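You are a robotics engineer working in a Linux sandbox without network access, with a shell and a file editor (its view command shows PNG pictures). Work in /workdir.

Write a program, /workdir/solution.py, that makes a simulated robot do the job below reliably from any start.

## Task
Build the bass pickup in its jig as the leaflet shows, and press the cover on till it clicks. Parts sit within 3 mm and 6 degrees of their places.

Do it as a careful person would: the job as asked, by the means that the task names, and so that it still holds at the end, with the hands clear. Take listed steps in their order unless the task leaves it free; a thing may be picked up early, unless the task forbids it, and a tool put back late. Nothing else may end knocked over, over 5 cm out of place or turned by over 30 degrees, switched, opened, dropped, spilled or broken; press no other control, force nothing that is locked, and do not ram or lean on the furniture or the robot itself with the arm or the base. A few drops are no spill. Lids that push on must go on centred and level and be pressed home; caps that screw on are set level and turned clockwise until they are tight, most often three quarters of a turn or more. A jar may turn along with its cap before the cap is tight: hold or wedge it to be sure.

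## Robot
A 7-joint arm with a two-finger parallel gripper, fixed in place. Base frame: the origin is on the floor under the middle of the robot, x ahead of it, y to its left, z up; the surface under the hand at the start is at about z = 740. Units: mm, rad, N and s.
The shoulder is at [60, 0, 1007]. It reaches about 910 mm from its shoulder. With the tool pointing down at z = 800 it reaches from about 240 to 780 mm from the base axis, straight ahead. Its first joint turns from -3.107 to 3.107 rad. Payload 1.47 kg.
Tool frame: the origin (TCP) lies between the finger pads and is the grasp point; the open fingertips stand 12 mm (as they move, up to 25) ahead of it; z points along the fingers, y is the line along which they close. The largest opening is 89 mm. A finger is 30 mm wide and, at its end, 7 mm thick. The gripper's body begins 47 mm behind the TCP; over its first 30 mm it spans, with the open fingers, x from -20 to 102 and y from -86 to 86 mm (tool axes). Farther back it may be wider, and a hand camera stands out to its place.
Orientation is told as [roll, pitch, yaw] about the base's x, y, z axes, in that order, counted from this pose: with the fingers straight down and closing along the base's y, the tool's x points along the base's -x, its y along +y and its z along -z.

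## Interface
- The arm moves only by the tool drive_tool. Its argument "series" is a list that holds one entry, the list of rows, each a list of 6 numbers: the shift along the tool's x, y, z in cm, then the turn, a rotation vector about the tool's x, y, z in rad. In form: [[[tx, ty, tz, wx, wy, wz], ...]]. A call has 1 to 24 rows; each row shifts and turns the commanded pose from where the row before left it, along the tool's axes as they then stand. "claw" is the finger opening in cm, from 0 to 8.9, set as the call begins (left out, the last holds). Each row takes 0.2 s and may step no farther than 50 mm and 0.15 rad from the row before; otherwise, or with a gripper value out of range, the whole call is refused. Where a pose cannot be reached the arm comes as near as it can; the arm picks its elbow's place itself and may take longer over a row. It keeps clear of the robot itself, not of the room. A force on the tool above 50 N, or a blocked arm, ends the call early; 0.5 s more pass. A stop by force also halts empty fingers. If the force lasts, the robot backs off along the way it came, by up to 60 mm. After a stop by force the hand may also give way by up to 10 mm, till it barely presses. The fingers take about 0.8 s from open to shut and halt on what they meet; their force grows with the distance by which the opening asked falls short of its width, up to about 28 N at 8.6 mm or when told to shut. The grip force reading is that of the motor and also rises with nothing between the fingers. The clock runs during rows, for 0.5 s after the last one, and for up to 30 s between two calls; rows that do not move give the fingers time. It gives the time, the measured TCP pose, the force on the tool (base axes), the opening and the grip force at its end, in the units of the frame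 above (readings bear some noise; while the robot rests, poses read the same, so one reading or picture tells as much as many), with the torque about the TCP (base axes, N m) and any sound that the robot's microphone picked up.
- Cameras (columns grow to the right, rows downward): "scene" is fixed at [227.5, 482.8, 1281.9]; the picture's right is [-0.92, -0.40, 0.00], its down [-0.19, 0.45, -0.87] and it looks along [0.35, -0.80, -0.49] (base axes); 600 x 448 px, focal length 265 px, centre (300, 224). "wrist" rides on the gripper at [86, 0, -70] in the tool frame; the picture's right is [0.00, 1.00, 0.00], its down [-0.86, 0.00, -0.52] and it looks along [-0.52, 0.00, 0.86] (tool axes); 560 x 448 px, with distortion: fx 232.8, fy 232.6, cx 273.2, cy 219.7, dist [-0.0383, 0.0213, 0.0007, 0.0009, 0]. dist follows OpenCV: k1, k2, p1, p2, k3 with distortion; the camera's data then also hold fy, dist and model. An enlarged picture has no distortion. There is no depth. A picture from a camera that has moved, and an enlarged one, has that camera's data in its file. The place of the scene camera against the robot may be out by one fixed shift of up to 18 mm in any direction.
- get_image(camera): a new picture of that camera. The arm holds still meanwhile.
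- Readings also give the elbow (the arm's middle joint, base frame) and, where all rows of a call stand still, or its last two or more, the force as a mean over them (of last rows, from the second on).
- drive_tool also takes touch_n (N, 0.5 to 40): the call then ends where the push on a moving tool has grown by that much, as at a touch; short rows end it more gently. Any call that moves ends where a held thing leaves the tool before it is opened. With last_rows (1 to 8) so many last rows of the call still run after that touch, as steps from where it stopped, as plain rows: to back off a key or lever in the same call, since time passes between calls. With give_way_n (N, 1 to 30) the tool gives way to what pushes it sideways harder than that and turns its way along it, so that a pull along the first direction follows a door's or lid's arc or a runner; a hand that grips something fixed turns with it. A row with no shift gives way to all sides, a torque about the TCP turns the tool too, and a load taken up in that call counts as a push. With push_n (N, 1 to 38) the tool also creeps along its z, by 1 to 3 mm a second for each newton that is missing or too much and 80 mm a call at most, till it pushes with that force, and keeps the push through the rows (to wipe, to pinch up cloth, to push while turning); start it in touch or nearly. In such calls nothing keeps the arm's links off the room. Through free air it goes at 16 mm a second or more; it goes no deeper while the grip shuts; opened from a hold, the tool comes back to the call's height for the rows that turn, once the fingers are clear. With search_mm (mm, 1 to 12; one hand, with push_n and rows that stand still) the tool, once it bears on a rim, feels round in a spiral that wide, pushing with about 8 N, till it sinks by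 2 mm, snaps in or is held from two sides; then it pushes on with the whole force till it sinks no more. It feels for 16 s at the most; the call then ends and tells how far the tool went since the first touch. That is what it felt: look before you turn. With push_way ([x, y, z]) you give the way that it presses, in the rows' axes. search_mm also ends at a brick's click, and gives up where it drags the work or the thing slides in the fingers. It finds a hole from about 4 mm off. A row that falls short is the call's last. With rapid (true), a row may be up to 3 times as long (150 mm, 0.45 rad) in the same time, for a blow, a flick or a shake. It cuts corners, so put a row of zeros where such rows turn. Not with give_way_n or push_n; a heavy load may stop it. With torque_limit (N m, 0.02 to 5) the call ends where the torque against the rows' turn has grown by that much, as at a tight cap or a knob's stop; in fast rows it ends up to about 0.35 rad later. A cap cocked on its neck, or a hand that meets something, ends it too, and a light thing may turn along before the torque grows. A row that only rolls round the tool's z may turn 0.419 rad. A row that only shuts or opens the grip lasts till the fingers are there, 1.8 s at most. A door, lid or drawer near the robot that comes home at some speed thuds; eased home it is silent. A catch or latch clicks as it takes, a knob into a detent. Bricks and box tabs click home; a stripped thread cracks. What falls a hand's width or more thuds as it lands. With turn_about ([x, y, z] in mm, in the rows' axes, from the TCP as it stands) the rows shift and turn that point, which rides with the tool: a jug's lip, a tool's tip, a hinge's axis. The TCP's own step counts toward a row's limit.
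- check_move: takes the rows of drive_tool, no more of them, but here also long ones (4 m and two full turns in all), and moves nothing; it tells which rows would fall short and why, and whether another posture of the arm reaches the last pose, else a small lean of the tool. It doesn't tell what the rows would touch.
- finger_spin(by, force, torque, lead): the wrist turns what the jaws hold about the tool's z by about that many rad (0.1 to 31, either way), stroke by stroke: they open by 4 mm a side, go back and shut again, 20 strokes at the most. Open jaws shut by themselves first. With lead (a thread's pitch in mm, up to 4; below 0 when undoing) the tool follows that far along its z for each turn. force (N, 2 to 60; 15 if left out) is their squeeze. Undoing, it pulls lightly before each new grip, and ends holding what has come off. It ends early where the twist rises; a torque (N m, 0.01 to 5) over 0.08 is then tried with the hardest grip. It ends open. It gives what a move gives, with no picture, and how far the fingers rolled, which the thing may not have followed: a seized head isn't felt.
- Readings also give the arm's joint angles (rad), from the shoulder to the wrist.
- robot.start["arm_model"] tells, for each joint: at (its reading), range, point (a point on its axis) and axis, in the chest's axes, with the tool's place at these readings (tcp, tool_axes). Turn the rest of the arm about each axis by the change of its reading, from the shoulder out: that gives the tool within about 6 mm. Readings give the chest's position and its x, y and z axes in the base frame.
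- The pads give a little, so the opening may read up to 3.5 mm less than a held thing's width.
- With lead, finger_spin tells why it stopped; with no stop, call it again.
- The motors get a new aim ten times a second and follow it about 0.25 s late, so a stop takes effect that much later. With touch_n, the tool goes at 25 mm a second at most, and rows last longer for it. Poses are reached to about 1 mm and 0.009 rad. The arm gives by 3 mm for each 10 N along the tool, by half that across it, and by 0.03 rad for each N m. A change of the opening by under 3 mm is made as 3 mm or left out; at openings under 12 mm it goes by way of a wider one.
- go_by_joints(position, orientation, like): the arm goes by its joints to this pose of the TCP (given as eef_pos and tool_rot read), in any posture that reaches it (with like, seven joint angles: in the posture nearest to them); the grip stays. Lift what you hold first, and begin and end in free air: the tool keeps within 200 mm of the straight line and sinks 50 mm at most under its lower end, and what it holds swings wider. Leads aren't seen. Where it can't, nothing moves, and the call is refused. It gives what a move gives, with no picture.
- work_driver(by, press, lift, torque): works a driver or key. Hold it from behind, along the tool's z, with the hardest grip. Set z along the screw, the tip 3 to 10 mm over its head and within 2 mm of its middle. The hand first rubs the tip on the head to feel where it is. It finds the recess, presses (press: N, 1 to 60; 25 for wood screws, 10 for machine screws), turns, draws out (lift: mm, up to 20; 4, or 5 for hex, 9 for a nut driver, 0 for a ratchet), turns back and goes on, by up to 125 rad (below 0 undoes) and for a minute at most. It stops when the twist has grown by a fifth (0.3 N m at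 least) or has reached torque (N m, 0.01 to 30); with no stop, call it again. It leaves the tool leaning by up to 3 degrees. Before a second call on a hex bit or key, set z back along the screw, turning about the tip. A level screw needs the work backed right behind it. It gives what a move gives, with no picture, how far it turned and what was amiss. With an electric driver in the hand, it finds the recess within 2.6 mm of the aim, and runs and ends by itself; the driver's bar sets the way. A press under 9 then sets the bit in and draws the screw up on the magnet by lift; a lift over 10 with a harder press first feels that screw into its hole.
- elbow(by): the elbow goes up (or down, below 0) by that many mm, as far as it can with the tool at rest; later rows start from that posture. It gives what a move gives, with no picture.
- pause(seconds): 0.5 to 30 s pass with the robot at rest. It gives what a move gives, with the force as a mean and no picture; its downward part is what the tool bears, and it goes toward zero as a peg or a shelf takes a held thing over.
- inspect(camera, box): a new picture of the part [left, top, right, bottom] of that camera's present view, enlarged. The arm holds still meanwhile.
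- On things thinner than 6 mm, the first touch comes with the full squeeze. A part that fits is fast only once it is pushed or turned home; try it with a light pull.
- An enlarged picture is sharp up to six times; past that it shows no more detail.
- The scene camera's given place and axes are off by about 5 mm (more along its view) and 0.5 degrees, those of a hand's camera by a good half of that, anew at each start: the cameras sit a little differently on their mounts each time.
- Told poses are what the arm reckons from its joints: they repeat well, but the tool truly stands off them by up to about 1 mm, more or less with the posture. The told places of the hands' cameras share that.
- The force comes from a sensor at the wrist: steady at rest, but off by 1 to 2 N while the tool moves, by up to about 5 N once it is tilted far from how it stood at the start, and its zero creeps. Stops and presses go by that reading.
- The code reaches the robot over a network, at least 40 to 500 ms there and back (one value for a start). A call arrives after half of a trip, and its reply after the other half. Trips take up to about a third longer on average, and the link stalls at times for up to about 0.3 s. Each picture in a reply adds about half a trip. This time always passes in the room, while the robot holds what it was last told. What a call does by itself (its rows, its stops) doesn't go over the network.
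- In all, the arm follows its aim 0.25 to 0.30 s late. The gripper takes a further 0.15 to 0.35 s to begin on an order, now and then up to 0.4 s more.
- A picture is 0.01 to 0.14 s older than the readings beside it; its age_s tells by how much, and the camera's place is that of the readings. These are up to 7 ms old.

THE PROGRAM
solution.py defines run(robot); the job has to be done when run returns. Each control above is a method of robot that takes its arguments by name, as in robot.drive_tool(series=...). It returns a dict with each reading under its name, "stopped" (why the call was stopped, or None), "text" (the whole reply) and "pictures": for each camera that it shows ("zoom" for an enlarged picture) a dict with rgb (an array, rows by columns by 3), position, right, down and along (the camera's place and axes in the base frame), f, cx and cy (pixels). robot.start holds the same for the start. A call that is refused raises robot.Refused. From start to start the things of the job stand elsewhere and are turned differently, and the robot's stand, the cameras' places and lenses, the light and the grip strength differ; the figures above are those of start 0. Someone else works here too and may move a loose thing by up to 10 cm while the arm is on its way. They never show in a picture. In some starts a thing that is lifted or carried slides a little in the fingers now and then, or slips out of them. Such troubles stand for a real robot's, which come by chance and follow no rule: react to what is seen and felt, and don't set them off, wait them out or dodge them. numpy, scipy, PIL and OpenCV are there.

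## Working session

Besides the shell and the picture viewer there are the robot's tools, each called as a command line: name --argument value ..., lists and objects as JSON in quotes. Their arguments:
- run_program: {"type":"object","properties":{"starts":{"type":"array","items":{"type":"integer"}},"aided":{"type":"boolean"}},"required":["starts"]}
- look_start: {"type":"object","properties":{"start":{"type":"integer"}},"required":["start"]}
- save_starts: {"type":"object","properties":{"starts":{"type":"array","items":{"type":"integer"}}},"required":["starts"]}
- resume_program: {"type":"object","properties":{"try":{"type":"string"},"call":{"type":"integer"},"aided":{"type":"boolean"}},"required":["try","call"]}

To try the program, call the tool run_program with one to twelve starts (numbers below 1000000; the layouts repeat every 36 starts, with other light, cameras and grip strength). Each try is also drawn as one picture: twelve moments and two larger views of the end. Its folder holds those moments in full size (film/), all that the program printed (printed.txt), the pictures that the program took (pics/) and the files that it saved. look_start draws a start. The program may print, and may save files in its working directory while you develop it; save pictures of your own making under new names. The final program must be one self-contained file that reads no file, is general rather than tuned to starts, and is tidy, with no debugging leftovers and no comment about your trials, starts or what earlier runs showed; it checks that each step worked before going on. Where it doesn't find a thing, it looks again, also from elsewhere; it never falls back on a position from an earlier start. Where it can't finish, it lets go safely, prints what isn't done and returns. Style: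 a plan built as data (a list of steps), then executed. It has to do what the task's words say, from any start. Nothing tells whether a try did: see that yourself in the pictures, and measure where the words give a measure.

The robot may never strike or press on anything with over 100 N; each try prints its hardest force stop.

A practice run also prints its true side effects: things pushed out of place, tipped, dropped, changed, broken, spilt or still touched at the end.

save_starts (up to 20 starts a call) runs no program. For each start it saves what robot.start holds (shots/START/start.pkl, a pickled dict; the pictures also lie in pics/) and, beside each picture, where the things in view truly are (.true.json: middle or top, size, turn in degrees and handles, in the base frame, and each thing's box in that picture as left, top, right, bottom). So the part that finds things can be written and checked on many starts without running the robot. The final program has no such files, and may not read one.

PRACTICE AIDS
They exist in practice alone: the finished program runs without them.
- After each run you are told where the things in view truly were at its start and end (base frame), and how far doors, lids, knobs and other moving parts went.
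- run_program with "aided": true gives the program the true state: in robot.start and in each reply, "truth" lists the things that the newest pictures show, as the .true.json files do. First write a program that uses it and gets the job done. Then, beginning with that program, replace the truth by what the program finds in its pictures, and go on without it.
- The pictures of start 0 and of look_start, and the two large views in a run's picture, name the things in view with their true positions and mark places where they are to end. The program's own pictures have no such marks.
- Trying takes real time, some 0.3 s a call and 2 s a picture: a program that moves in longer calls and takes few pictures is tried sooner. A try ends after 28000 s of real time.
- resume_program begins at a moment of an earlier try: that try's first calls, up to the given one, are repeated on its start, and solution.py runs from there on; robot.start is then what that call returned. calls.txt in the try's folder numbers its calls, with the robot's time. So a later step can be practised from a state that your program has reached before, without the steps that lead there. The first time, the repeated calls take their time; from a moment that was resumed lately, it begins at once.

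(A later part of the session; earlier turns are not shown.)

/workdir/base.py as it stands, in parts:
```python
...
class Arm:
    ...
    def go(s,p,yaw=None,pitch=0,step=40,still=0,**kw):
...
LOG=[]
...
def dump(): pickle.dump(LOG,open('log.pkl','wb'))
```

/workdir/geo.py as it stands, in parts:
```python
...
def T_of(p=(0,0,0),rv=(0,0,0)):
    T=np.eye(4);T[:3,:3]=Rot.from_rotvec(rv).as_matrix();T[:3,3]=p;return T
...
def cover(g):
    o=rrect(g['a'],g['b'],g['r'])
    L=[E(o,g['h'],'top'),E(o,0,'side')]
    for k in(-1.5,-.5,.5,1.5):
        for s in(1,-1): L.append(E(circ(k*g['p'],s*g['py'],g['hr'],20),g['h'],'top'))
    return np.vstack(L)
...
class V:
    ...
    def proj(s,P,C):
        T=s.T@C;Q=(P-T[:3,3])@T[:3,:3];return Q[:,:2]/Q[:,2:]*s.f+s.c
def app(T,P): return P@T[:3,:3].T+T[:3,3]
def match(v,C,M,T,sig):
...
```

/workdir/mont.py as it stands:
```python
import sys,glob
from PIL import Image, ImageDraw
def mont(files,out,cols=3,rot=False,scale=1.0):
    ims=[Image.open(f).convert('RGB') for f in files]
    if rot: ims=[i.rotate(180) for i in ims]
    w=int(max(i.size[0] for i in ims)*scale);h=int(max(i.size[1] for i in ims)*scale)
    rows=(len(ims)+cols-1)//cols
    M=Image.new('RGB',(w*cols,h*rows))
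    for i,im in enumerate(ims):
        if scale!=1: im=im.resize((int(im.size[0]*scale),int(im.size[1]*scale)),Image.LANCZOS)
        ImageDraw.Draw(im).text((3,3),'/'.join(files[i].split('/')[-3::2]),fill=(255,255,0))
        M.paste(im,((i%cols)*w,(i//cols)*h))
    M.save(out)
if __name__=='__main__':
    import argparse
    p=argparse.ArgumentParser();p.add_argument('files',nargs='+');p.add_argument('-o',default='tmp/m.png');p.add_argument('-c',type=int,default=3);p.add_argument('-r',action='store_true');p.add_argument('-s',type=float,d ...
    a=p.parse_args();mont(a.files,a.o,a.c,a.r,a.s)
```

run_program --starts '[0,8]' --aided true

```text
start 0: the program ran to its end; ended at 83 s after 74 calls; force stops 0; side effects: none; picture: runs/006_start0/film.png
truly, at the start (base frame, mm): pickup base plate middle [388.0, -198.0, 751.0], turned -122.0 degrees; ceramic bar magnet middle [421.0, -231.0, 744.0], turned -140.0 degrees; wound bass coil middle [425.0, -56.0, 746.0], turned -128.0 degrees; wound bass coil middle [598.0, -316.0, 746.0], turned 61.0 degrees; steel pole piece middle [697.0, 112.0, 751.0], turned 9.0 degrees; steel pole piece middle [405.0, 85.0, 751.0], turned 141.0 degrees; steel pole piece middle [657.0, 216.0, 751.0], turned 141.0 degrees; steel pole piece middle [390.0, 194.0, 751.0], turned -43.0 degrees; steel pole piece middle [578.0, 81.0, 751.0], turned -173.0 degrees; steel pole piece middle [712.0, -160.0, 751.0], turned 8.0 degrees; steel pole piece middle [474.0, -172.0, 751.0], turned 83.0 degrees; bass pickup cover middle [658.0, 7.0, 751.0], turned 132.0 degrees; plate rest middle [482.0, -260.0, 745.0], turned -90.0 degrees
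truly, at the end (base frame, mm): pickup base plate middle [388.0, -198.0, 751.0], turned -122.0 degrees; ceramic bar magnet middle [421.0, -231.0, 744.0], turned -140.0 degrees; wound bass coil middle [425.0, -56.0, 746.0], turned -128.0 degrees; wound bass coil middle [598.0, -316.0, 746.0], turned 61.0 degrees; steel pole piece middle [697.0, 112.0, 751.0], turned 9.0 degrees; steel pole piece middle [405.0, 85.0, 751.0], turned 141.0 degrees; steel pole piece middle [657.0, 216.0, 751.0], turned 141.0 degrees; steel pole piece middle [390.0, 194.0, 751.0], turned -43.0 degrees; steel pole piece middle [474.0, -172.0, 751.0], turned 83.0 degrees; bass pickup cover middle [658.0, 7.0, 751.0], turned 132.0 degrees; pole piece stand middle [507.0, 85.0, 748.0], turned -90.0 degrees; plate rest middle [482.0, -260.0, 745.0], turned -90.0 degrees
ne 60.9 [0.1, -0.2, -0.2] 16.0 0.0
[300. -60. 775.] [299.8, -59.4, 775.4] [0.002, 0.0, -1.573] None 62.9 [0.0, -0.2, 0.1] 0.0 22.5
[300. -60. 745.] [299.8, -59.6, 764.5] [0.002, 0.0, -1.573] stopped in row 7: the force on the tool changed by as much as was asked; the commanded pose now lies on the row's line, as far along as the tool got 65.0 [0.1, 0.1, 0.4] 0.0 22.6
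touch 0 [299.8, -59.6, 764.5] [0.19, -0.08, 0.32] 0.0
[300. -60. 780.] [299.8, -59.3, 779.8] [0.004, 0.0, -1.573] None 66.9 [0.1, 0.0, -0.2] 0.0 22.5
[300.2 -60.  780. ] [300.0, -59.5, 779.7] [0.002, 0.0, -1.573] None 67.7 [0.0, -0.2, 0.0] 0.0 22.7
[300.4 -60.  780. ] [300.1, -59.6, 779.7] [0.002, 0.0, -1.573] None 68.5 [-0.1, 0.1, -0.4] 0.0 23.1
[300.6 -60.  780. ] [300.4, -60.2, 779.8] [0.002, 0.0, -1.573] None 69.3 [-0.1, 0.0, -0.2] 0.0 22.3
[300.8 -60.  780. ] [301.1, -60.0, 779.8] [0.002, 0.0, -1.573] None 70.1 [0.0, 0.0, -0.2] 0.0 22.3
[301. -60. 780.] [301.1, -60.0, 779.8] [0.002, 0.0, -1.573] None 70.9 [0.0, 0.1, -0.2] 0.0 22.5
[300.8 -60.  780. ] [301.1, -60.0, 779.8] [0.002, 0.0, -1.573] None 71.7 [-0.1, -0.1, -0.1] 0.0 22.9
[300.6 -60.  780. ] [301.1, -60.0, 779.8] [0.002, 0.0, -1.573] None 72.6 [-0.1, 0.0, -0.3] 0.0 22.7
[300.4 -60.  780. ] [301.1, -60.0, 779.8] [0.002, 0.0, -1.573] None 73.4 [0.0, 0.1, -0.2] 0.0 22.4
[300.2 -60.  780. ] [300.2, -60.3, 779.8] [0.002, 0.0, -1.573] None 74.2 [0.2, -0.2, -0.2] 0.0 22.6
[300. -60. 780.] [300.3, -60.3, 779.8] [0.002, 0.0, -1.573] None 75.0 [0.0, -0.1, -0.1] 0.0 22.7
[300.  -59.8 780. ] [299.6, -59.3, 779.8] [0.002, 0.0, -1.573] None 75.8 [0.1, 0.0, 0.0] 0.0 22.4
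[300.  -59.6 780. ] [299.6, -59.4, 779.8] [0.002, 0.0, -1.573] None 76.6 [0.1, -0.1, -0.1] 0.0 22.5
[300.  -59.4 780. ] [299.6, -59.4, 779.8] [0.002, 0.0, -1.573] None 77.4 [0.0, -0.2, -0.1] 0.0 22.6
[300.  -59.2 780. ] [299.6, -59.4, 779.8] [0.002, 0.0, -1.573] None 78.2 [-0.1, 0.0, 0.1] 0.0 22.9
[300. -59. 780.] [299.6, -59.4, 779.8] [0.002, 0.0, -1.573] None 79.0 [0.0, 0.0, -0.2] 0.0 22.3
[300.  -59.2 780. ] [299.6, -59.4, 779.8] [0.002, 0.0, -1.573] None 79.8 [-0.1, -0.1, -0.1] 0.0 22.1
[300.  -59.4 780. ] [299.6, -59.4, 779.8] [0.002, 0.0, -1.573] None 80.7 [-0.2, 0.1, -0.1] 0.0 22.2
[300.  -59.6 780. ] [299.6, -59.4, 779.8] [0.002, 0.0, -1.573] None 81.5 [0.1, 0.1, -0.1] 0.0 22.7
[300.  -59.8 780. ] [299.6, -59.4, 779.8] [0.002, 0.0, -1.573] None 82.3 [-0.1, 0.0, -0.1] 0.0 22.7
[300. -60. 780.] [299.6, -59.4, 779.8] [0.002, 0.0, -1.573] None 83.1 [-0.2, 0.1, 0.1] 0.0 22.9

start 8: the program ran to its end; ended at 84 s after 74 calls; force stops 0; side effects: none; picture: runs/006_start8/film.png
truly, at the start (base frame, mm): pickup base plate middle [685.0, -7.0, 751.0], turned 71.0 degrees; ceramic bar magnet middle [405.0, -76.0, 744.0], turned -45.0 degrees; wound bass coil middle [558.0, -255.0, 746.0], turned -84.0 degrees; wound bass coil middle [635.0, -322.0, 746.0], turned -27.0 degrees; steel pole piece middle [333.0, 55.0, 751.0], turned 36.0 degrees; steel pole piece middle [619.0, 32.0, 751.0], turned 44.0 degrees; steel pole piece middle [424.0, 227.0, 751.0], turned -136.0 degrees; steel pole piece middle [666.0, -172.0, 751.0], turned -131.0 degrees; steel pole piece middle [413.0, 125.0, 751.0], turned 167.0 degrees; steel pole piece middle [681.0, -243.0, 751.0], turned -159.0 degrees; steel pole piece middle [599.0, 209.0, 751.0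], turned 132.0 degrees; steel pole piece middle [421.0, -218.0, 751.0], turned 116.0 degrees; bass pickup cover middle [647.0, 102.0, 751.0], turned -173.0 degrees; pole piece stand middle [507.0, 85.0, 748.0], turned -90.0 degrees; plate rest middle [482.0, -260.0, 745.0], turned -90.0 degrees
truly, at the end (base frame, mm): pickup base plate middle [685.0, -7.0, 751.0], turned 71.0 degrees; ceramic bar magnet middle [405.0, -76.0, 744.0], turned -45.0 degrees; wound bass coil middle [558.0, -255.0, 746.0], turned -84.0 degrees; wound bass coil middle [635.0, -322.0, 746.0], turned -27.0 degrees; steel pole piece middle [333.0, 55.0, 751.0], turned 36.0 degrees; bass pickup cover middle [647.0, 102.0, 751.0], turned -173.0 degrees; pole piece stand middle [507.0, 85.0, 748.0], turned -90.0 degrees; plate rest middle [482.0, -260.0, 745.0], turned -90.0 degrees
 -60. 775.] [300.2, -59.9, 774.9] [0.007, 0.002, -1.571] None 63.0 [0.1, -0.4, 0.0] 0.0 21.9
[300. -60. 745.] [300.4, -60.8, 764.4] [0.007, 0.002, -1.571] stopped in row 7: the force on the tool changed by as much as was asked; the commanded pose now lies on the row's line, as far along as the tool got 65.1 [0.1, -0.2, 0.3] 0.0 23.0
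touch 0 [300.3, -60.7, 764.4] [-0.03, -0.06, 0.14] 0.0
[300. -60. 780.] [299.6, -59.4, 779.9] [0.005, 0.002, -1.571] None 67.0 [-0.3, 0.1, 0.1] 0.0 22.9
[300.2 -60.  780. ] [299.6, -59.3, 780.0] [0.002, 0.002, -1.571] None 67.8 [0.1, 0.1, 0.0] 0.0 22.5
[300.4 -60.  780. ] [299.5, -59.2, 779.9] [0.002, 0.002, -1.571] None 68.7 [0.0, 0.2, 0.0] 0.0 22.6
[300.6 -60.  780. ] [300.5, -59.4, 779.7] [0.002, 0.002, -1.571] None 69.6 [0.1, -0.3, 0.1] 0.0 22.0
[300.8 -60.  780. ] [300.5, -59.3, 779.7] [0.002, 0.002, -1.571] None 70.4 [0.0, -0.1, 0.1] 0.0 22.5
[301. -60. 780.] [300.5, -59.3, 779.7] [0.002, 0.002, -1.571] None 71.2 [-0.2, -0.1, 0.0] 0.0 22.3
[300.8 -60.  780. ] [300.5, -59.3, 779.7] [0.002, 0.002, -1.571] None 72.1 [0.1, 0.0, 0.0] 0.0 22.9
[300.6 -60.  780. ] [300.5, -59.3, 779.7] [0.002, 0.002, -1.571] None 73.0 [0.2, -0.1, 0.0] 0.0 22.7
[300.4 -60.  780. ] [300.5, -59.3, 779.7] [0.002, 0.002, -1.571] None 73.8 [0.1, -0.2, 0.1] 0.0 22.0
[300.2 -60.  780. ] [300.5, -59.3, 779.7] [0.002, 0.002, -1.571] None 74.6 [0.1, -0.1, 0.2] 0.0 22.6
[300. -60. 780.] [299.7, -59.2, 779.8] [0.002, 0.002, -1.571] None 75.5 [0.0, -0.2, 0.0] 0.0 22.7
[300.  -59.8 780. ] [299.7, -59.2, 779.8] [0.002, 0.002, -1.571] None 76.3 [0.1, -0.2, -0.2] 0.0 22.3
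[300.  -59.6 780. ] [299.7, -59.2, 779.8] [0.002, 0.002, -1.571] None 77.1 [0.2, -0.1, -0.1] 0.0 22.6
[300.  -59.4 780. ] [299.7, -59.2, 779.8] [0.002, 0.002, -1.571] None 78.0 [0.1, -0.2, -0.2] 0.0 22.5
[300.  -59.2 780. ] [299.7, -59.2, 779.8] [0.002, 0.002, -1.571] None 78.8 [0.3, -0.2, 0.1] 0.0 22.5
[300. -59. 780.] [299.7, -59.2, 779.8] [0.002, 0.002, -1.571] None 79.6 [0.3, -0.2, -0.1] 0.0 22.6
[300.  -59.2 780. ] [299.7, -59.2, 779.8] [0.002, 0.002, -1.571] None 80.5 [0.2, -0.2, 0.0] 0.0 22.5
[300.  -59.4 780. ] [299.7, -59.2, 779.8] [0.002, 0.002, -1.571] None 81.3 [0.1, -0.2, -0.1] 0.0 22.6
[300.  -59.6 780. ] [299.7, -59.2, 779.8] [0.002, 0.002, -1.571] None 82.1 [0.1, -0.1, 0.0] 0.0 22.6
[300.  -59.8 780. ] [299.7, -59.2, 779.8] [0.002, 0.002, -1.571] None 83.0 [0.1, -0.3, 0.1] 0.0 23.0
[300. -60. 780.] [299.7, -59.2, 779.8] [0.002, 0.002, -1.571] None 83.8 [0.2, -0.1, -0.1] 0.0 22.3
```

```bash
cd /workdir; grep -h "^touch" runs/006_start*/printed.txt; cat > t4.py <<'EOF'
from geo import *
import sys
for run in sys.argv[1:]:
  L=pickle.load(open(f'runs/{run}/log.pkl','rb'))
  t=L[0][1];vs=[V(o['pictures']['zoom']) for n,o in L if n=='cover']
  for v in vs: v.f0=v.f;v.c0=v.c.copy()
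  for freeF,freeG in((0,0),(1,0),(0,1),(1,1)):
    G=dict(a=49,b=26,r=6,h=22,p=19,py=11.75,hr=5.6);keys=list(G)
    x0=np.r_[np.zeros(9),t['centre'][:2],740,np.radians(t['yaw'])*50,list(G.values())];x=x0.copy()
    pw=np.r_[[.3]*3,[3]*3,[.3 if freeF else 1e3]*3,.1,.1,.1,.1,[.3 if freeG else 1e3]*7];pw[13+3]=1e3
    def un(x):
        for v in vs: v.f=v.f0*(1+x[6]/100); v.c=v.c0+x[7:9]*v.f0/232.8
        return T_of(x[:3],x[3:6]/100),T_of(x[9:12],(0,0,x[12]/50)),cover(dict(zip(keys,x[13:])))
    for sig in(8,6,5,3,2,2):
        C,T,M=un(x);ms=[match(v,C,M,T,sig) for v in vs]
        def res(x):
            C,T,M=un(x);return np.concatenate([((v.proj(app(T,M[ok,:3]),C)-q[ok])*nn[ok]).sum(1) for v,(ok,q,nn,_) in zip(vs,ms)])
        for it in range(3):
            r=res(x);J=np.array([(res(x+e*1e-4)-r)/1e-4 for e in np.eye(len(x))]).T;w=1/(1+(r/(sig/3))**2)
            x=x-np.linalg.solve(J.T@(J*w[:,None])+np.diag(pw**2),J.T@(w*r)+pw**2*(x-x0))
    print(run,'C',x[:6],'f,c',x[6:9],'pose',x[9:12],'G',x[13:].round(2),'med',np.median(abs(r)).round(2))
  # per-view 6dof residual poses
  C,T,M=un(x)
  for v in vs:
    y=np.zeros(6)
    for sig in(3,2,2):
        ok,q,nn,_=match(v,C,M,T@T_of(y[:3],y[3:]/100),sig)
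        f=lambda y:((v.proj(app(T@T_of(y[:3],y[3:]/100),M[ok,:3]),C)-q[ok])*nn[ok]).sum(1)
        s=least_squares(f,y,loss='cauchy',f_scale=.5);y=s.x
    print('   ',T[:3,:3]@y[:3],y[3:],np.median(abs(s.fun)).round(2),ok.sum())
EOF
python3 t4.py 006_start0 006_start8; F=($(ls runs/006_start0/pics/*zoom.png)); python3 mont.py -c 3 -o tmp/a.png ${F[@]:13:5}
```

```text
touch 8.9 [294.3, -63.4, 752.6] [-0.1, -0.45, 0.59] 89.0
touch 6.2 [299.9, -59.6, 760.8] [0.08, -0.42, 0.52] 62.1
touch 3.0 [300.1, -60.1, 765.0] [0.2, -0.13, 0.38] 30.1
touch 1.6 [300.2, -60.2, 765.3] [0.08, -0.14, 0.25] 16.0
touch 0 [299.8, -59.6, 764.5] [0.19, -0.08, 0.32] 0.0
touch 8.9 [296.1, -62.5, 752.5] [-0.01, 0.13, 0.35] 88.7
touch 6.2 [299.7, -59.6, 760.7] [-0.28, 0.05, 0.85] 61.9
touch 3.0 [299.8, -60.4, 765.2] [-0.33, -0.07, 0.56] 30.0
touch 1.6 [300.1, -59.5, 765.3] [-0.03, -0.29, 0.24] 16.0
touch 0 [300.3, -60.7, 764.4] [-0.03, -0.06, 0.14] 0.0
006_start0 C [-1.229 -0.325  1.893  0.501  0.175 -0.082] f,c [ 0.  0. -0.] pose [657.868   4.648 738.58 ] G [49.   26.    6.   22.   19.   11.75  5.6 ] med 0.82
006_start0 C [-0.86  -0.667  2.502  1.179  0.365 -0.122] f,c [-0.194  0.872 -2.038] pose [657.84    4.637 738.615] G [49.   26.    6.   22.   19.   11.75  5.6 ] med 0.77
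006_start0 C [-1.338 -0.102  1.443  0.604  0.224  0.122] f,c [0. 0. 0.] pose [657.874   4.588 738.598] G [49.36 26.35  6.32 22.   19.02 11.77  5.59] med 0.53
006_start0 C [-1.171 -0.14   1.06   0.567  0.4    0.151] f,c [0.129 0.643 0.028] pose [657.847   4.569 738.587] G [49.35 26.37  6.33 22.   19.02 11.78  5.59] med 0.55
    [-0.169 -0.191  0.023] [0.345 0.333 0.003] 0.12 275
    [-0.024 -0.09   0.496] [ 0.413  0.467 -0.016] 0.07 241
    [-0.098 -0.139 -0.554] [ 0.262  0.319 -0.042] 0.11 286
    [-1.666  1.048 -1.439] [1.059 0.008 0.05 ] 0.09 268
    [ 0.12  -0.016 -0.176] [0.428 0.427 0.014] 0.1 280
    [ 0.163 -0.168  0.22 ] [ 0.763  0.432 -0.048] 0.09 249
    [-0.068  0.357 -0.527] [ 0.283  0.267 -0.001] 0.11 290
    [0.102 0.503 0.446] [-0.328  0.275 -0.188] 0.14 267
    [0.111 0.798 0.134] [-0.494  0.333  0.012] 0.1 245
    [0.111 0.437 0.467] [-0.347 -0.324 -0.204] 0.1 248
    [-0.002 -0.183  0.022] [-0.02  -0.043 -0.113] 0.12 286
    [-0.034  0.065  0.364] [-0.275  0.125  0.003] 0.08 247
    [0.17  0.011 0.118] [-0.043 -0.02  -0.082] 0.11 287
006_start8 C [-0.768  2.26   0.621 -0.324 -0.228  0.104] f,c [ 0.  0. -0.] pose [647.855 100.769 738.777] G [49.   26.    6.   22.   19.   11.75  5.6 ] med 0.62
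006_start8 C [-0.453  2.057  0.874  0.197  0.317 -0.115] f,c [ 0.012  1.704 -1.19 ] pose [647.791 100.961 738.646] G [49.   26.    6.   22.   19.   11.75  5.6 ] med 0.58
006_start8 C [-0.936  2.689  0.124 -0.279 -0.172  0.432] f,c [0. 0. 0.] pose [647.809 100.535 739.177] G [49.26 26.22  6.23 22.   18.99 11.73  5.58] med 0.36
006_start8 C [-0.782  2.702 -0.255 -0.513 -0.08   0.421] f,c [0.128 0.416 0.561] pose [647.806 100.538 739.175] G [49.28 26.22  6.23 22.   19.   11.73  5.58] med 0.34
    [ 0.028  0.021 -0.007] [-0.104  0.129 -0.012] 0.08 279
    [-0.084 -0.001  0.167] [0.014 0.017 0.012] 0.07 252
    [0.104 0.178 0.03 ] [-0.207  0.189 -0.031] 0.1 281
    [-0.192 -0.021 -0.453] [-0.108 -0.022 -0.053] 0.1 294
    [ 0.121 -0.008 -0.21 ] [-0.002  0.183  0.032] 0.09 270
    [0.031 0.039 0.127] [-0.366  0.121  0.064] 0.09 252
    [-0.093  0.075  0.173] [ 0.001  0.142 -0.089] 0.09 283
    [ 0.153 -0.026  0.156] [-0.132  0.81  -0.098] 0.09 231
    [0.334 0.265 0.112] [-0.327  0.514 -0.026] 0.15 231
    [-0.134  0.004  0.181] [ 0.063  0.119 -0.073] 0.1 279
    [ 0.184 -0.086 -0.229] [ 0.147  0.086 -0.043] 0.1 281
    [ 0.053 -0.175  0.069] [ 0.354  0.206 -0.026] 0.1 252
    [-0.041  0.123 -0.11 ] [-0.086  0.092 -0.086] 0.09 282
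```

View /workdir/tmp/a.png

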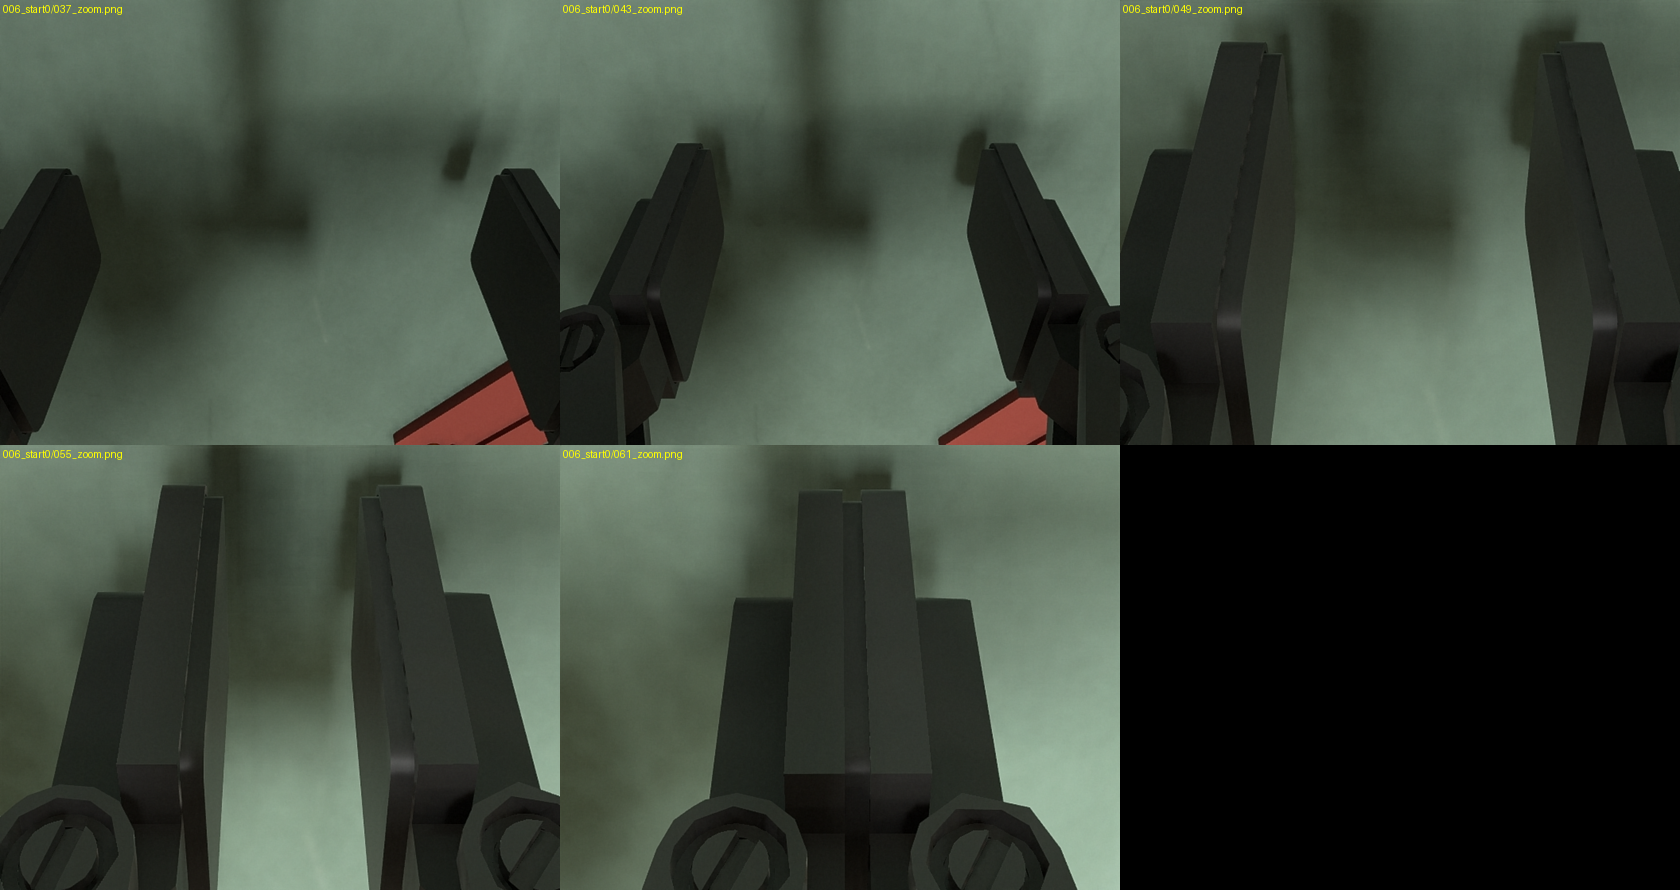

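```bash
cd /workdir; sed -n 1,22p runs/006_start0/printed.txt | cut -c1-150
```

```text
[608.   7. 922.] [607.6, 7.2, 921.3] [0.005, 0.002, 1.572] None 3.0 [0.2, 0.3, 0.5] 89.0 0.2
[658.    7.7 833.9] [657.6, 6.8, 832.8] [0.0, 0.0, 1.569] None 4.6 [0.0, -0.1, -0.1] 89.0 0.1
[658.1  73.2 856. ] [657.4, 73.0, 855.1] [0.0, 0.0, 1.569] None 6.1 [0.3, -0.1, -0.2] 89.0 0.0
[658.  -41.4 915.3] [657.9, -41.4, 914.2] [0.0, 0.0, 1.569] None 8.1 [0.2, -0.2, 0.0] 89.0 0.0
[778.   23.7 884.6] [772.6, 19.7, 886.3] [-0.004, 0.0, 1.567] None 9.6 [-0.6, -0.1, 0.9] 89.0 0.1
[538.   23.9 884.6] [532.2, 20.5, 884.3] [0.0, 0.0, 1.569] None 12.3 [0.1, -0.3, 0.0] 89.0 0.1
[658.   36.6 851.4] [651.7, 33.7, 850.8] [-0.007, 0.454, 1.564] None 14.3 [1.4, 1.0, -0.4] 89.0 0.1
[658.  -39.7 854.2] [652.4, -42.8, 853.9] [-0.004, -0.296, 1.572] None 16.6 [-0.8, -1.0, 0.5] 89.0 0.1
[657.3   7.  833.9] [651.7, 4.2, 834.2] [-0.002, 0.001, 3.14] None 20.5 [0.0, -0.3, -0.1] 89.0 0.0
[634.3   7.  862.6] [628.1, 3.4, 862.6] [0.004, 0.403, 3.142] None 22.3 [0.2, 0.7, -0.7] 89.0 0.2
[658.    6.3 833.9] [652.8, 3.0, 834.1] [-0.004, -0.002, -1.574] None 26.4 [0.0, -0.3, -0.2] 89.0 0.1
[658.1  55.4 915.3] [652.1, 52.9, 915.1] [0.002, 0.0, -1.573] None 28.1 [0.0, -0.1, -0.2] 89.0 0.0
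[657.9 -22.6 851.4] [652.0, -26.2, 851.4] [0.0, 0.447, -1.572] None 30.1 [-1.2, -1.5, 1.1] 89.0 0.1
[658.1  53.7 854.2] [652.4, 50.9, 854.1] [0.002, -0.305, -1.578] None 32.4 [1.2, 0.6, -0.4] 89.0 0.1
[300. -60. 820.] [293.8, -63.3, 819.6] [0.003, 0.002, -1.572] None 35.3 [-0.3, -0.8, 0.1] 89.0 0.0
[300. -60. 775.] [293.5, -63.1, 775.1] [0.0, 0.0, -1.573] None 37.7 [0.1, -0.1, -0.1] 89.0 0.1
[300. -60. 745.] [294.1, -63.5, 752.6] [0.0, 0.0, -1.573] stopped in row 13: the force on the tool changed by as much as was asked; the commanded pose
touch 8.9 [294.3, -63.4, 752.6] [-0.1, -0.45, 0.59] 89.0
[300. -60. 780.] [299.1, -59.3, 779.6] [0.002, 0.0, -1.573] None 43.0 [0.2, 0.0, -0.2] 89.0 0.1
[300. -60. 775.] [299.5, -59.6, 775.0] [0.0, 0.0, -1.573] None 44.8 [0.1, -0.1, -0.2] 62.1 0.0
[300. -60. 745.] [299.8, -59.8, 760.8] [0.0, -0.002, -1.573] stopped in row 9: the force on the tool changed by as much as was asked; the commanded po
touch 6.2 [299.9, -59.6, 760.8] [0.08, -0.42, 0.52] 62.1
```

```bash
cd /workdir; cat base.py > solution.py; cat >> solution.py <<'EOF'
import builtins
def run(robot):
    global print
    pr=builtins.print; print=lambda *a:None
    a=Arm(robot)
    def st(d,**k):
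        o=a.go(a.p+d,**k); LOG.append((a.p.copy(),o['eef_pos'],o['tool_rot'],o['joint angles']))
    a.go([546,-101,860],np.pi/2); st([0,0,-50])
    for ax in range(3):
        for d in [.2]*10+[-.2]*10: st(np.eye(3)[ax]*d)
    for i in range(10): st([0,0,-1])
    for i in range(5): st([0,0,0],still=4)
    for i in range(4):
        st([0,0,10]); st([0,0,-10])
    for i in range(4):
        st([0,0,10],step=1); st([0,0,-10],step=1,touch_n=3)
    dump()
EOF
```

```text
(no output)
```

run_program --starts '[0]'

```text
start 0: the program ran to its end; ended at 97 s after 93 calls; force stops 0; side effects: none; picture: runs/007_start0/film.png
truly, at the start (base frame, mm): pickup base plate middle [388.0, -198.0, 751.0], turned -122.0 degrees; ceramic bar magnet middle [421.0, -231.0, 744.0], turned -140.0 degrees; wound bass coil middle [425.0, -56.0, 746.0], turned -128.0 degrees; wound bass coil middle [598.0, -316.0, 746.0], turned 61.0 degrees; steel pole piece middle [697.0, 112.0, 751.0], turned 9.0 degrees; steel pole piece middle [405.0, 85.0, 751.0], turned 141.0 degrees; steel pole piece middle [657.0, 216.0, 751.0], turned 141.0 degrees; steel pole piece middle [390.0, 194.0, 751.0], turned -43.0 degrees; steel pole piece middle [578.0, 81.0, 751.0], turned -173.0 degrees; steel pole piece middle [712.0, -160.0, 751.0], turned 8.0 degrees; steel pole piece middle [474.0, -172.0, 751.0], turned 83.0 degrees; bass pickup cover middle [658.0, 7.0, 751.0], turned 132.0 degrees; plate rest middle [482.0, -260.0, 745.0], turned -90.0 degrees
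truly, at the end (base frame, mm): pickup base plate middle [388.0, -198.0, 751.0], turned -122.0 degrees; ceramic bar magnet middle [421.0, -231.0, 744.0], turned -140.0 degrees; wound bass coil middle [425.0, -56.0, 746.0], turned -128.0 degrees; steel pole piece middle [697.0, 112.0, 751.0], turned 9.0 degrees; steel pole piece middle [405.0, 85.0, 751.0], turned 141.0 degrees; steel pole piece middle [600.0, -127.0, 751.0], turned -56.0 degrees; steel pole piece middle [657.0, 216.0, 751.0], turned 141.0 degrees; steel pole piece middle [390.0, 194.0, 751.0], turned -43.0 degrees; steel pole piece middle [578.0, 81.0, 751.0], turned -173.0 degrees; steel pole piece middle [474.0, -172.0, 751.0], turned 83.0 degrees; bass pickup cover middle [658.0, 7.0, 751.0], turned 132.0 degrees; plate rest middle [482.0, -260.0, 745.0], turned -90.0 degrees; pole piece stand middle [507.0, 85.0, 748.0], turned -90.0 degrees; pickup leaflet middle [864.0, -155.0, 873.0], turned -88.0 degrees
```

```bash
cd /workdir; python3 -c "
import pickle,numpy as np,glob
L=pickle.load(open(sorted(glob.glob('runs/*/log.pkl'))[-1],'rb'))
for c,p,r,q in L: print(*(c-[546,-101,810]).round(1),'|',*(np.array(p)-c).round(1),'|',*((np.array(r)-[0,0,np.pi/2])*1000).round().astype(int),'|',*((np.array(q)-L[0][3])*1000).round().astype(int))
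"
```

```text
0.0 0.0 0.0 | -0.3 0.1 0.1 | 0 -3 3 | 0 0 0 0 0 0 0
0.2 0.0 0.0 | -0.7 -0.4 -0.2 | -2 -4 1 | -2 0 0 1 2 -1 0
0.4 0.0 0.0 | -0.0 0.0 0.0 | -2 -4 1 | 0 2 0 -4 0 0 2
0.6 0.0 0.0 | -0.3 0.0 -0.1 | -2 -4 1 | 0 2 0 -2 0 0 2
0.8 0.0 0.0 | -0.4 0.0 -0.1 | -2 -4 1 | 0 2 0 -2 0 0 2
1.0 0.0 0.0 | -0.6 0.0 -0.1 | -2 -4 1 | 0 2 0 -2 0 0 2
1.2 0.0 0.0 | -0.8 0.0 -0.1 | -2 -4 1 | 0 2 0 -2 0 0 2
1.4 0.0 0.0 | -1.0 0.0 -0.1 | -2 -4 1 | 0 2 0 -2 0 0 2
1.6 0.0 0.0 | 0.4 -0.6 0.0 | -2 -4 1 | 2 7 -2 -9 0 2 2
1.8 0.0 0.0 | -0.0 -0.5 -0.1 | -2 -4 1 | 2 6 -2 -9 0 2 2
2.0 0.0 0.0 | -0.1 -0.5 -0.1 | -2 -4 1 | 2 6 -2 -9 0 2 2
1.8 0.0 0.0 | 0.1 -0.5 -0.1 | -2 -4 1 | 2 6 -2 -9 0 2 2
1.6 0.0 0.0 | 0.3 -0.6 -0.1 | -2 -4 1 | 2 6 -2 -9 0 2 2
1.4 0.0 0.0 | 0.5 -0.6 -0.1 | -2 -4 1 | 2 6 -2 -9 0 2 2
1.2 0.0 0.0 | -0.8 0.1 -0.1 | -2 -4 1 | 2 2 0 -2 0 0 2
1.0 0.0 0.0 | -0.4 0.1 -0.1 | -2 -4 1 | 2 2 0 -2 0 0 2
0.8 0.0 0.0 | -0.3 0.1 -0.1 | -2 -4 1 | 2 2 0 -2 0 0 2
0.6 0.0 0.0 | -0.1 0.1 -0.1 | -2 -4 1 | 2 2 0 -2 0 0 2
0.4 0.0 0.0 | 0.1 0.1 -0.1 | -2 -4 1 | 2 2 0 -2 0 0 2
0.2 0.0 0.0 | 0.3 0.1 -0.1 | -2 -4 1 | 2 2 0 -2 0 0 2
0.0 0.0 0.0 | -0.4 -0.4 0.0 | -2 -4 1 | 0 0 0 1 2 -1 0
0.0 0.2 0.0 | -0.4 -0.5 0.0 | -2 -4 1 | 0 0 0 1 2 -1 0
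0.0 0.4 0.0 | -0.4 -0.7 0.0 | -2 -4 1 | 0 0 0 1 2 -1 0
0.0 0.6 0.0 | -0.4 -0.9 0.0 | -2 -4 1 | 0 0 0 1 2 -1 0
0.0 0.8 0.0 | 0.2 0.4 -0.3 | -2 -4 1 | 2 0 0 0 0 -1 3
0.0 1.0 0.0 | 0.1 0.1 -0.3 | -2 -4 1 | 2 0 0 0 2 -1 3
0.0 1.2 0.0 | 0.1 -0.1 -0.3 | -2 -4 1 | 2 0 0 0 2 -1 3
0.0 1.4 0.0 | 0.1 -0.3 -0.3 | -2 -4 1 | 2 0 0 0 2 -1 3
0.0 1.6 0.0 | 0.1 -0.5 -0.3 | -2 -4 1 | 2 0 0 0 2 -1 3
0.0 1.8 0.0 | -0.3 0.4 0.0 | -2 -4 1 | 4 -1 0 1 2 -1 5
0.0 2.0 0.0 | -0.3 -0.0 0.0 | -2 -4 1 | 4 -1 0 1 2 -1 5
0.0 1.8 0.0 | -0.3 0.2 0.0 | -2 -4 1 | 4 -1 0 1 2 -1 5
0.0 1.6 0.0 | -0.3 0.4 0.0 | -2 -4 1 | 4 -1 0 1 2 -1 5
0.0 1.4 0.0 | 0.0 -0.6 0.0 | -2 -4 1 | 2 0 0 0 2 -1 3
0.0 1.2 0.0 | 0.0 -0.3 0.0 | -2 -4 1 | 2 0 0 0 2 -1 3
0.0 1.0 0.0 | 0.0 -0.1 0.0 | -2 -4 1 | 2 0 0 0 2 -1 3
0.0 0.8 0.0 | 0.0 0.1 0.0 | -2 -4 1 | 2 0 0 0 2 -1 3
0.0 0.6 0.0 | 0.0 0.3 0.0 | -2 -4 1 | 2 0 0 0 2 -1 3
0.0 0.4 0.0 | -0.7 -0.7 -0.1 | -2 -4 1 | 0 0 -2 1 2 -1 0
0.0 0.2 0.0 | -0.6 -0.4 -0.1 | -2 -4 1 | 0 0 -2 1 2 -1 0
0.0 0.0 0.0 | -0.6 -0.2 -0.1 | -2 -4 1 | 0 0 -2 1 2 -1 0
0.0 0.0 0.2 | -0.6 -0.2 -0.3 | -2 -4 1 | 0 0 -2 1 2 -1 0
0.0 0.0 0.4 | -0.6 -0.2 -0.5 | -2 -4 1 | 0 0 -2 1 2 -1 0
0.0 0.0 0.6 | -0.6 -0.4 0.2 | -2 -4 1 | 0 -3 -2 1 4 0 0
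0.0 0.0 0.8 | -0.5 -0.4 -0.0 | -2 -4 1 | 0 -1 -2 0 4 2 0
0.0 0.0 1.0 | -0.5 -0.4 -0.2 | -2 -4 1 | 0 -1 -2 0 4 2 0
0.0 0.0 1.2 | -0.5 -0.4 -0.4 | -2 -4 1 | 0 -1 -2 0 4 2 0
0.0 0.0 1.4 | -0.5 -0.4 -0.6 | -2 -4 1 | 0 -1 -2 0 4 2 0
0.0 0.0 1.6 | -0.7 -0.2 0.5 | -2 -4 1 | 0 -5 0 0 4 4 -2
0.0 0.0 1.8 | -0.6 -0.3 0.3 | -2 -4 1 | 0 -5 0 0 4 4 -2
0.0 0.0 2.0 | -0.7 -0.2 0.1 | -2 -4 1 | 0 -5 0 0 4 4 -2
0.0 0.0 1.8 | -0.7 -0.2 0.3 | -2 -4 1 | 0 -5 0 0 4 4 -2
0.0 0.0 1.6 | -0.7 -0.3 0.5 | -2 -4 1 | 0 -5 0 0 4 4 -2
0.0 0.0 1.4 | -0.7 -0.2 0.7 | -2 -4 1 | 0 -5 0 0 4 4 -2
0.0 0.0 1.2 | -0.6 -0.3 -0.4 | -2 -4 1 | 0 -1 -2 0 4 0 -2
0.0 0.0 1.0 | -0.6 -0.2 -0.2 | -2 -4 1 | 0 -3 -2 1 4 0 -2
0.0 0.0 0.8 | -0.6 -0.2 -0.0 | -2 -4 1 | 0 -3 -2 0 4 0 -2
0.0 0.0 0.6 | -0.6 -0.2 0.2 | -2 -4 1 | 0 -3 -2 0 4 0 -2
0.0 0.0 0.4 | -0.6 -0.2 0.4 | -2 -4 1 | 0 -3 -2 0 4 0 -2
0.0 0.0 0.2 | -0.7 -0.2 -0.4 | -2 -4 1 | 2 0 -2 1 2 -1 0
0.0 0.0 0.0 | -0.7 -0.2 -0.1 | -2 -4 1 | 2 0 -2 1 2 -1 0
0.0 0.0 -1.0 | -0.5 -0.3 -0.1 | -2 -4 1 | 2 2 -3 1 2 -3 0
0.0 0.0 -2.0 | -0.6 -0.2 -0.3 | -2 -4 1 | 2 4 -3 1 0 -7 2
0.0 0.0 -3.0 | -0.8 -0.3 -0.4 | -2 -4 1 | 4 6 -3 3 0 -10 2
0.0 0.0 -4.0 | -0.6 -0.2 -0.3 | -2 -4 1 | 4 9 -5 3 -2 -12 2
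0.0 0.0 -5.0 | -0.8 -0.2 -0.5 | -2 -4 1 | 4 11 -5 3 -2 -15 3
0.0 0.0 -6.0 | -0.9 -0.2 0.6 | -2 -4 1 | 4 11 -5 5 -2 -15 3
0.0 0.0 -7.0 | -0.6 -0.1 0.5 | -2 -4 1 | 5 13 -7 5 -3 -17 3
0.0 0.0 -8.0 | -0.9 -0.3 -0.8 | 0 -4 1 | 5 18 -9 5 -5 -22 5
0.0 0.0 -9.0 | -0.8 -0.3 0.5 | -2 -4 1 | 5 18 -7 5 -5 -22 5
0.0 0.0 -10.0 | -0.7 -0.1 0.6 | -2 -4 1 | 7 20 -9 5 -7 -24 5
0.0 0.0 -10.0 | -0.6 -0.2 -0.3 | -2 -4 1 | 7 21 -9 5 -7 -28 5
0.0 0.0 -10.0 | -0.6 -0.2 -0.3 | -2 -4 1 | 7 21 -9 5 -7 -28 7
0.0 0.0 -10.0 | -0.6 -0.2 -0.3 | -2 -4 1 | 7 21 -9 5 -7 -28 7
0.0 0.0 -10.0 | -0.6 -0.2 -0.3 | -2 -4 1 | 7 21 -9 5 -7 -28 7
0.0 0.0 -10.0 | -0.6 -0.2 -0.3 | -2 -4 1 | 7 21 -9 5 -7 -28 7
0.0 0.0 0.0 | -0.8 0.0 -0.5 | -2 -4 1 | 5 0 -5 1 4 -3 -2
0.0 0.0 -10.0 | -0.3 0.1 -0.2 | -2 -3 3 | -24 25 24 3 -26 -24 19
0.0 0.0 0.0 | -0.9 -0.1 -0.2 | -2 -4 2 | -28 2 28 1 -12 -1 10
0.0 0.0 -10.0 | -0.4 -0.5 0.2 | 0 -4 2 | -21 23 19 3 -23 -22 17
0.0 0.0 0.0 | -0.8 0.1 0.0 | 0 -4 2 | -24 2 24 1 -10 0 9
0.0 0.0 -10.0 | -0.5 -0.4 0.0 | 0 -4 2 | -19 23 16 3 -21 -24 16
0.0 0.0 0.0 | -0.9 -0.1 -0.2 | -2 -4 2 | -21 2 21 1 -9 0 9
0.0 0.0 -10.0 | -0.1 -0.2 0.0 | 0 -4 2 | -14 25 14 1 -19 -22 16
0.0 0.0 0.0 | -0.4 -0.4 -0.3 | -2 -4 2 | -17 2 17 0 -9 -1 7
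0.0 0.0 -10.0 | -0.1 -0.2 0.3 | 0 -4 2 | -12 23 10 3 -17 -22 14
0.0 0.0 0.0 | -0.9 -0.5 -0.5 | -2 -4 2 | -14 2 14 1 -7 -1 5
0.0 0.0 -10.0 | 0.0 -0.2 0.2 | -2 -4 2 | -9 23 7 3 -16 -24 12
0.0 0.0 0.0 | -0.3 -0.4 -0.3 | -2 -4 2 | -10 2 10 1 -5 -1 5
0.0 0.0 -10.0 | -0.2 -0.1 0.0 | -2 -4 2 | -5 23 4 3 -14 -24 12
0.0 0.0 0.0 | -0.5 -0.1 -0.5 | -2 -4 2 | -9 2 7 0 -3 -1 3
0.0 0.0 -10.0 | -0.4 0.0 0.0 | 0 -4 2 | -2 23 0 3 -12 -24 10
```

```bash
cd /workdir; mkdir -p src dev; cat > src/10_frames.py <<'EOF'
"""Builds the bass pickup in its jig, step by step as the leaflet shows.

Lengths are in mm, angles in rad, forces in N. A pose is a 4 x 4 matrix.
Every thing has its origin in the middle of its underside, with x along its length.
"""
import itertools
from dataclasses import dataclass, field

import cv2
import numpy as np
from scipy import ndimage
from scipy.spatial.transform import Rotation

UP = np.array([0.0, 0.0, 1.0])
FINGERS_DOWN = np.diag([-1.0, 1.0, -1.0, 1.0])
SHOULDER = np.array([60.0, 0.0, 1007.0])
BENCH = 740.0


class Trouble(Exception):
    """Something did not go as planned; the step may be tried again."""


# ---------------------------------------------------------------- poses

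def frame(place=(0, 0, 0), turn=(0, 0, 0)):
    pose = np.eye(4)
    pose[:3, :3] = cv2.Rodrigues(np.array(turn, float))[0]
    pose[:3, 3] = place
    return pose


def inverse(pose):
    return np.linalg.inv(pose)


def apply(pose, points):
    return np.asarray(points, float) @ pose[:3, :3].T + pose[:3, 3]


def turn_of(pose):
    return Rotation.from_matrix(pose[:3, :3]).as_rotvec()


def shifted(pose, by):
    return frame(by) @ pose


def unit(vectors):
    return vectors / np.maximum(np.linalg.norm(vectors, axis=-1, keepdims=True), 1e-9)


def turn_between(a, b):
    """The shortest rotation vector that takes direction a to direction b."""
    axis = np.cross(a, b)
    return unit(axis) * np.arctan2(np.linalg.norm(axis), np.dot(a, b))


def heading(pose):
    return np.arctan2(pose[1, 0], pose[0, 0])


def tilt(pose):
    """How far the pose's z axis is from upright, either end up."""
    return np.arccos(min(1.0, abs(pose[2, 2])))


def tool_pose(place, yaw, lean=(0, 0, 0)):
    return frame(place, lean) @ frame(turn=yaw * UP) @ FINGERS_DOWN


def yaw_and_lean(tool):
    lean = turn_between(-UP, tool[:3, 2])
    return heading(frame(turn=-lean) @ tool @ FINGERS_DOWN), lean


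def bearing(place):
    return np.arctan2(place[1] - SHOULDER[1], place[0] - SHOULDER[0])


def twist(tool):
    """The tool's yaw against the arm's bearing. The last joint cannot pass twist 0."""
    return (yaw_and_lean(tool)[0] - bearing(tool[:3, 3])) % (2 * np.pi)


def in_reach(tool):
    """Whether the arm takes this pose with some room to spare in stretch and twist."""
    to_flange = apply(tool, (0, 0, -247)) - SHOULDER
    along = to_flange @ tool[:3, 2]
    across = np.sqrt(to_flange @ to_flange - along ** 2)
    return 200 < np.hypot(across - 76, along) < 638 and abs(twist(tool) - np.pi) < np.pi - 0.4
EOF
cat > dev/hand0.py <<'EOF'
class Hand:
    def __init__(self, robot):
        self.robot = robot
        self.read(robot.start)
    def read(self, reply):
        self.reply = reply
        self.pose = frame(reply["eef_pos"], Rotation.from_euler("xyz", reply["tool_rot"]).as_rotvec()) @ FINGERS_DOWN
    def line(self, goal, step=40.0):
        start = self.pose
        (yaw0, lean0), (_, lean1) = yaw_and_lean(start), yaw_and_lean(goal)
        wound = np.pi - self.reply["joint angles"][6]
        twist0 = wound + (twist(start) - wound + np.pi) % (2 * np.pi) - np.pi
        yaw0 = twist0 + bearing(start[:3, 3]); yaw1 = twist(goal) + bearing(goal[:3, 3])
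        way = goal[:3, 3] - start[:3, 3]
        n = int(max(np.linalg.norm(way) / step, (abs(yaw1 - yaw0) + np.linalg.norm(lean1 - lean0)) / 0.14)) + 1
        return [tool_pose(start[:3, 3] + s * way, yaw0 + s * (yaw1 - yaw0), lean0 + s * (lean1 - lean0)) for s in np.arange(1, n + 1) / n]
    def go(self, goal, still=1, step=40., **options):
        poses=[self.pose]+self.line(goal,step)
        rows = [[*(s[:3, 3] / 10), *turn_of(s)] for s in (inverse(a) @ b for a, b in zip(poses, poses[1:]))] + [[0.0] * 6] * still
        for i in range(0, len(rows), 24):
            self.read(self.robot.drive_tool(series=[rows[i:i + 24]], **options))
            if self.reply["stopped"]: print(self.reply['stopped']); break
        e=inverse(goal)@self.pose
        if np.linalg.norm(e[:3,3])>2.5 or np.linalg.norm(turn_of(e))>.02: print('off',goal[:3,3].round(),e[:3,3].round(1),turn_of(e).round(3))
import pickle
LOG=[]
def snap(robot,tag,box):
    o=robot.inspect(camera='wrist',box=[int(b) for b in box]); c=dict(o['pictures']['zoom'])
    c['rgb']=cv2.imencode('.png',c['rgb'])[1]
    LOG.append((tag,c,o.get('truth')))
    return o
def dump(): pickle.dump(LOG,open('log.pkl','wb'))
EOF
cat > dev/survey0.py <<'EOF'
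def run(robot):
    h=Hand(robot); LOG.append(('start',{k:v for k,v in robot.start.items() if k!='pictures'},{k:v for k,v in robot.start['pictures']['wrist'].items() if k!='rgb'}))
    A=[(430,-330,1),(430,-90,1),(430,150,1),(430,390,1)]
    stops=[(420,-340,1),(420,-100,1),(420,140,1),(400,350,1),(620,300,1),(670,100,1),(670,-100,1),(620,-310,1)]
    stops2=[(620,-290,3),(670,-90,3),(670,110,3),(620,320,3),(420,340,3),(420,120,3),(420,-100,3),(420,-320,3)]
    T={}
    for x,y,k in stops+stops2:
        h.go(tool_pose((x,y,1000),k*np.pi/2))
        side=(40 if x>500 else 0)*(-1 if k==1 else 1)
        o=snap(robot,'survey',[133+side,0,413+side,224])
        for t in o['truth']: T[(t['name'],tuple(t['centre']))]=t
    for t in T.values():
        if t['tilt'] and ('pole piece'==t['name'][6:] or 'plate' in t['name']):
            for k in (3,2,1):
                P=np.array(t['centre'])
                g=tool_pose(P+[0,0,80],k*np.pi/2)
                if not in_reach(g) or (k==2 and P[0]>690): continue
                h.go(shifted(g,(0,0,40)));h.go(g)
                w=100 if 'pole' in t['name'] else 220
                snap(robot,t,[273-w/2,215-w*.4,273+w/2,215+w*.4])
    dump()
EOF
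cat src/10_frames.py dev/hand0.py dev/survey0.py > solution.py
```

```text
(no output)
```

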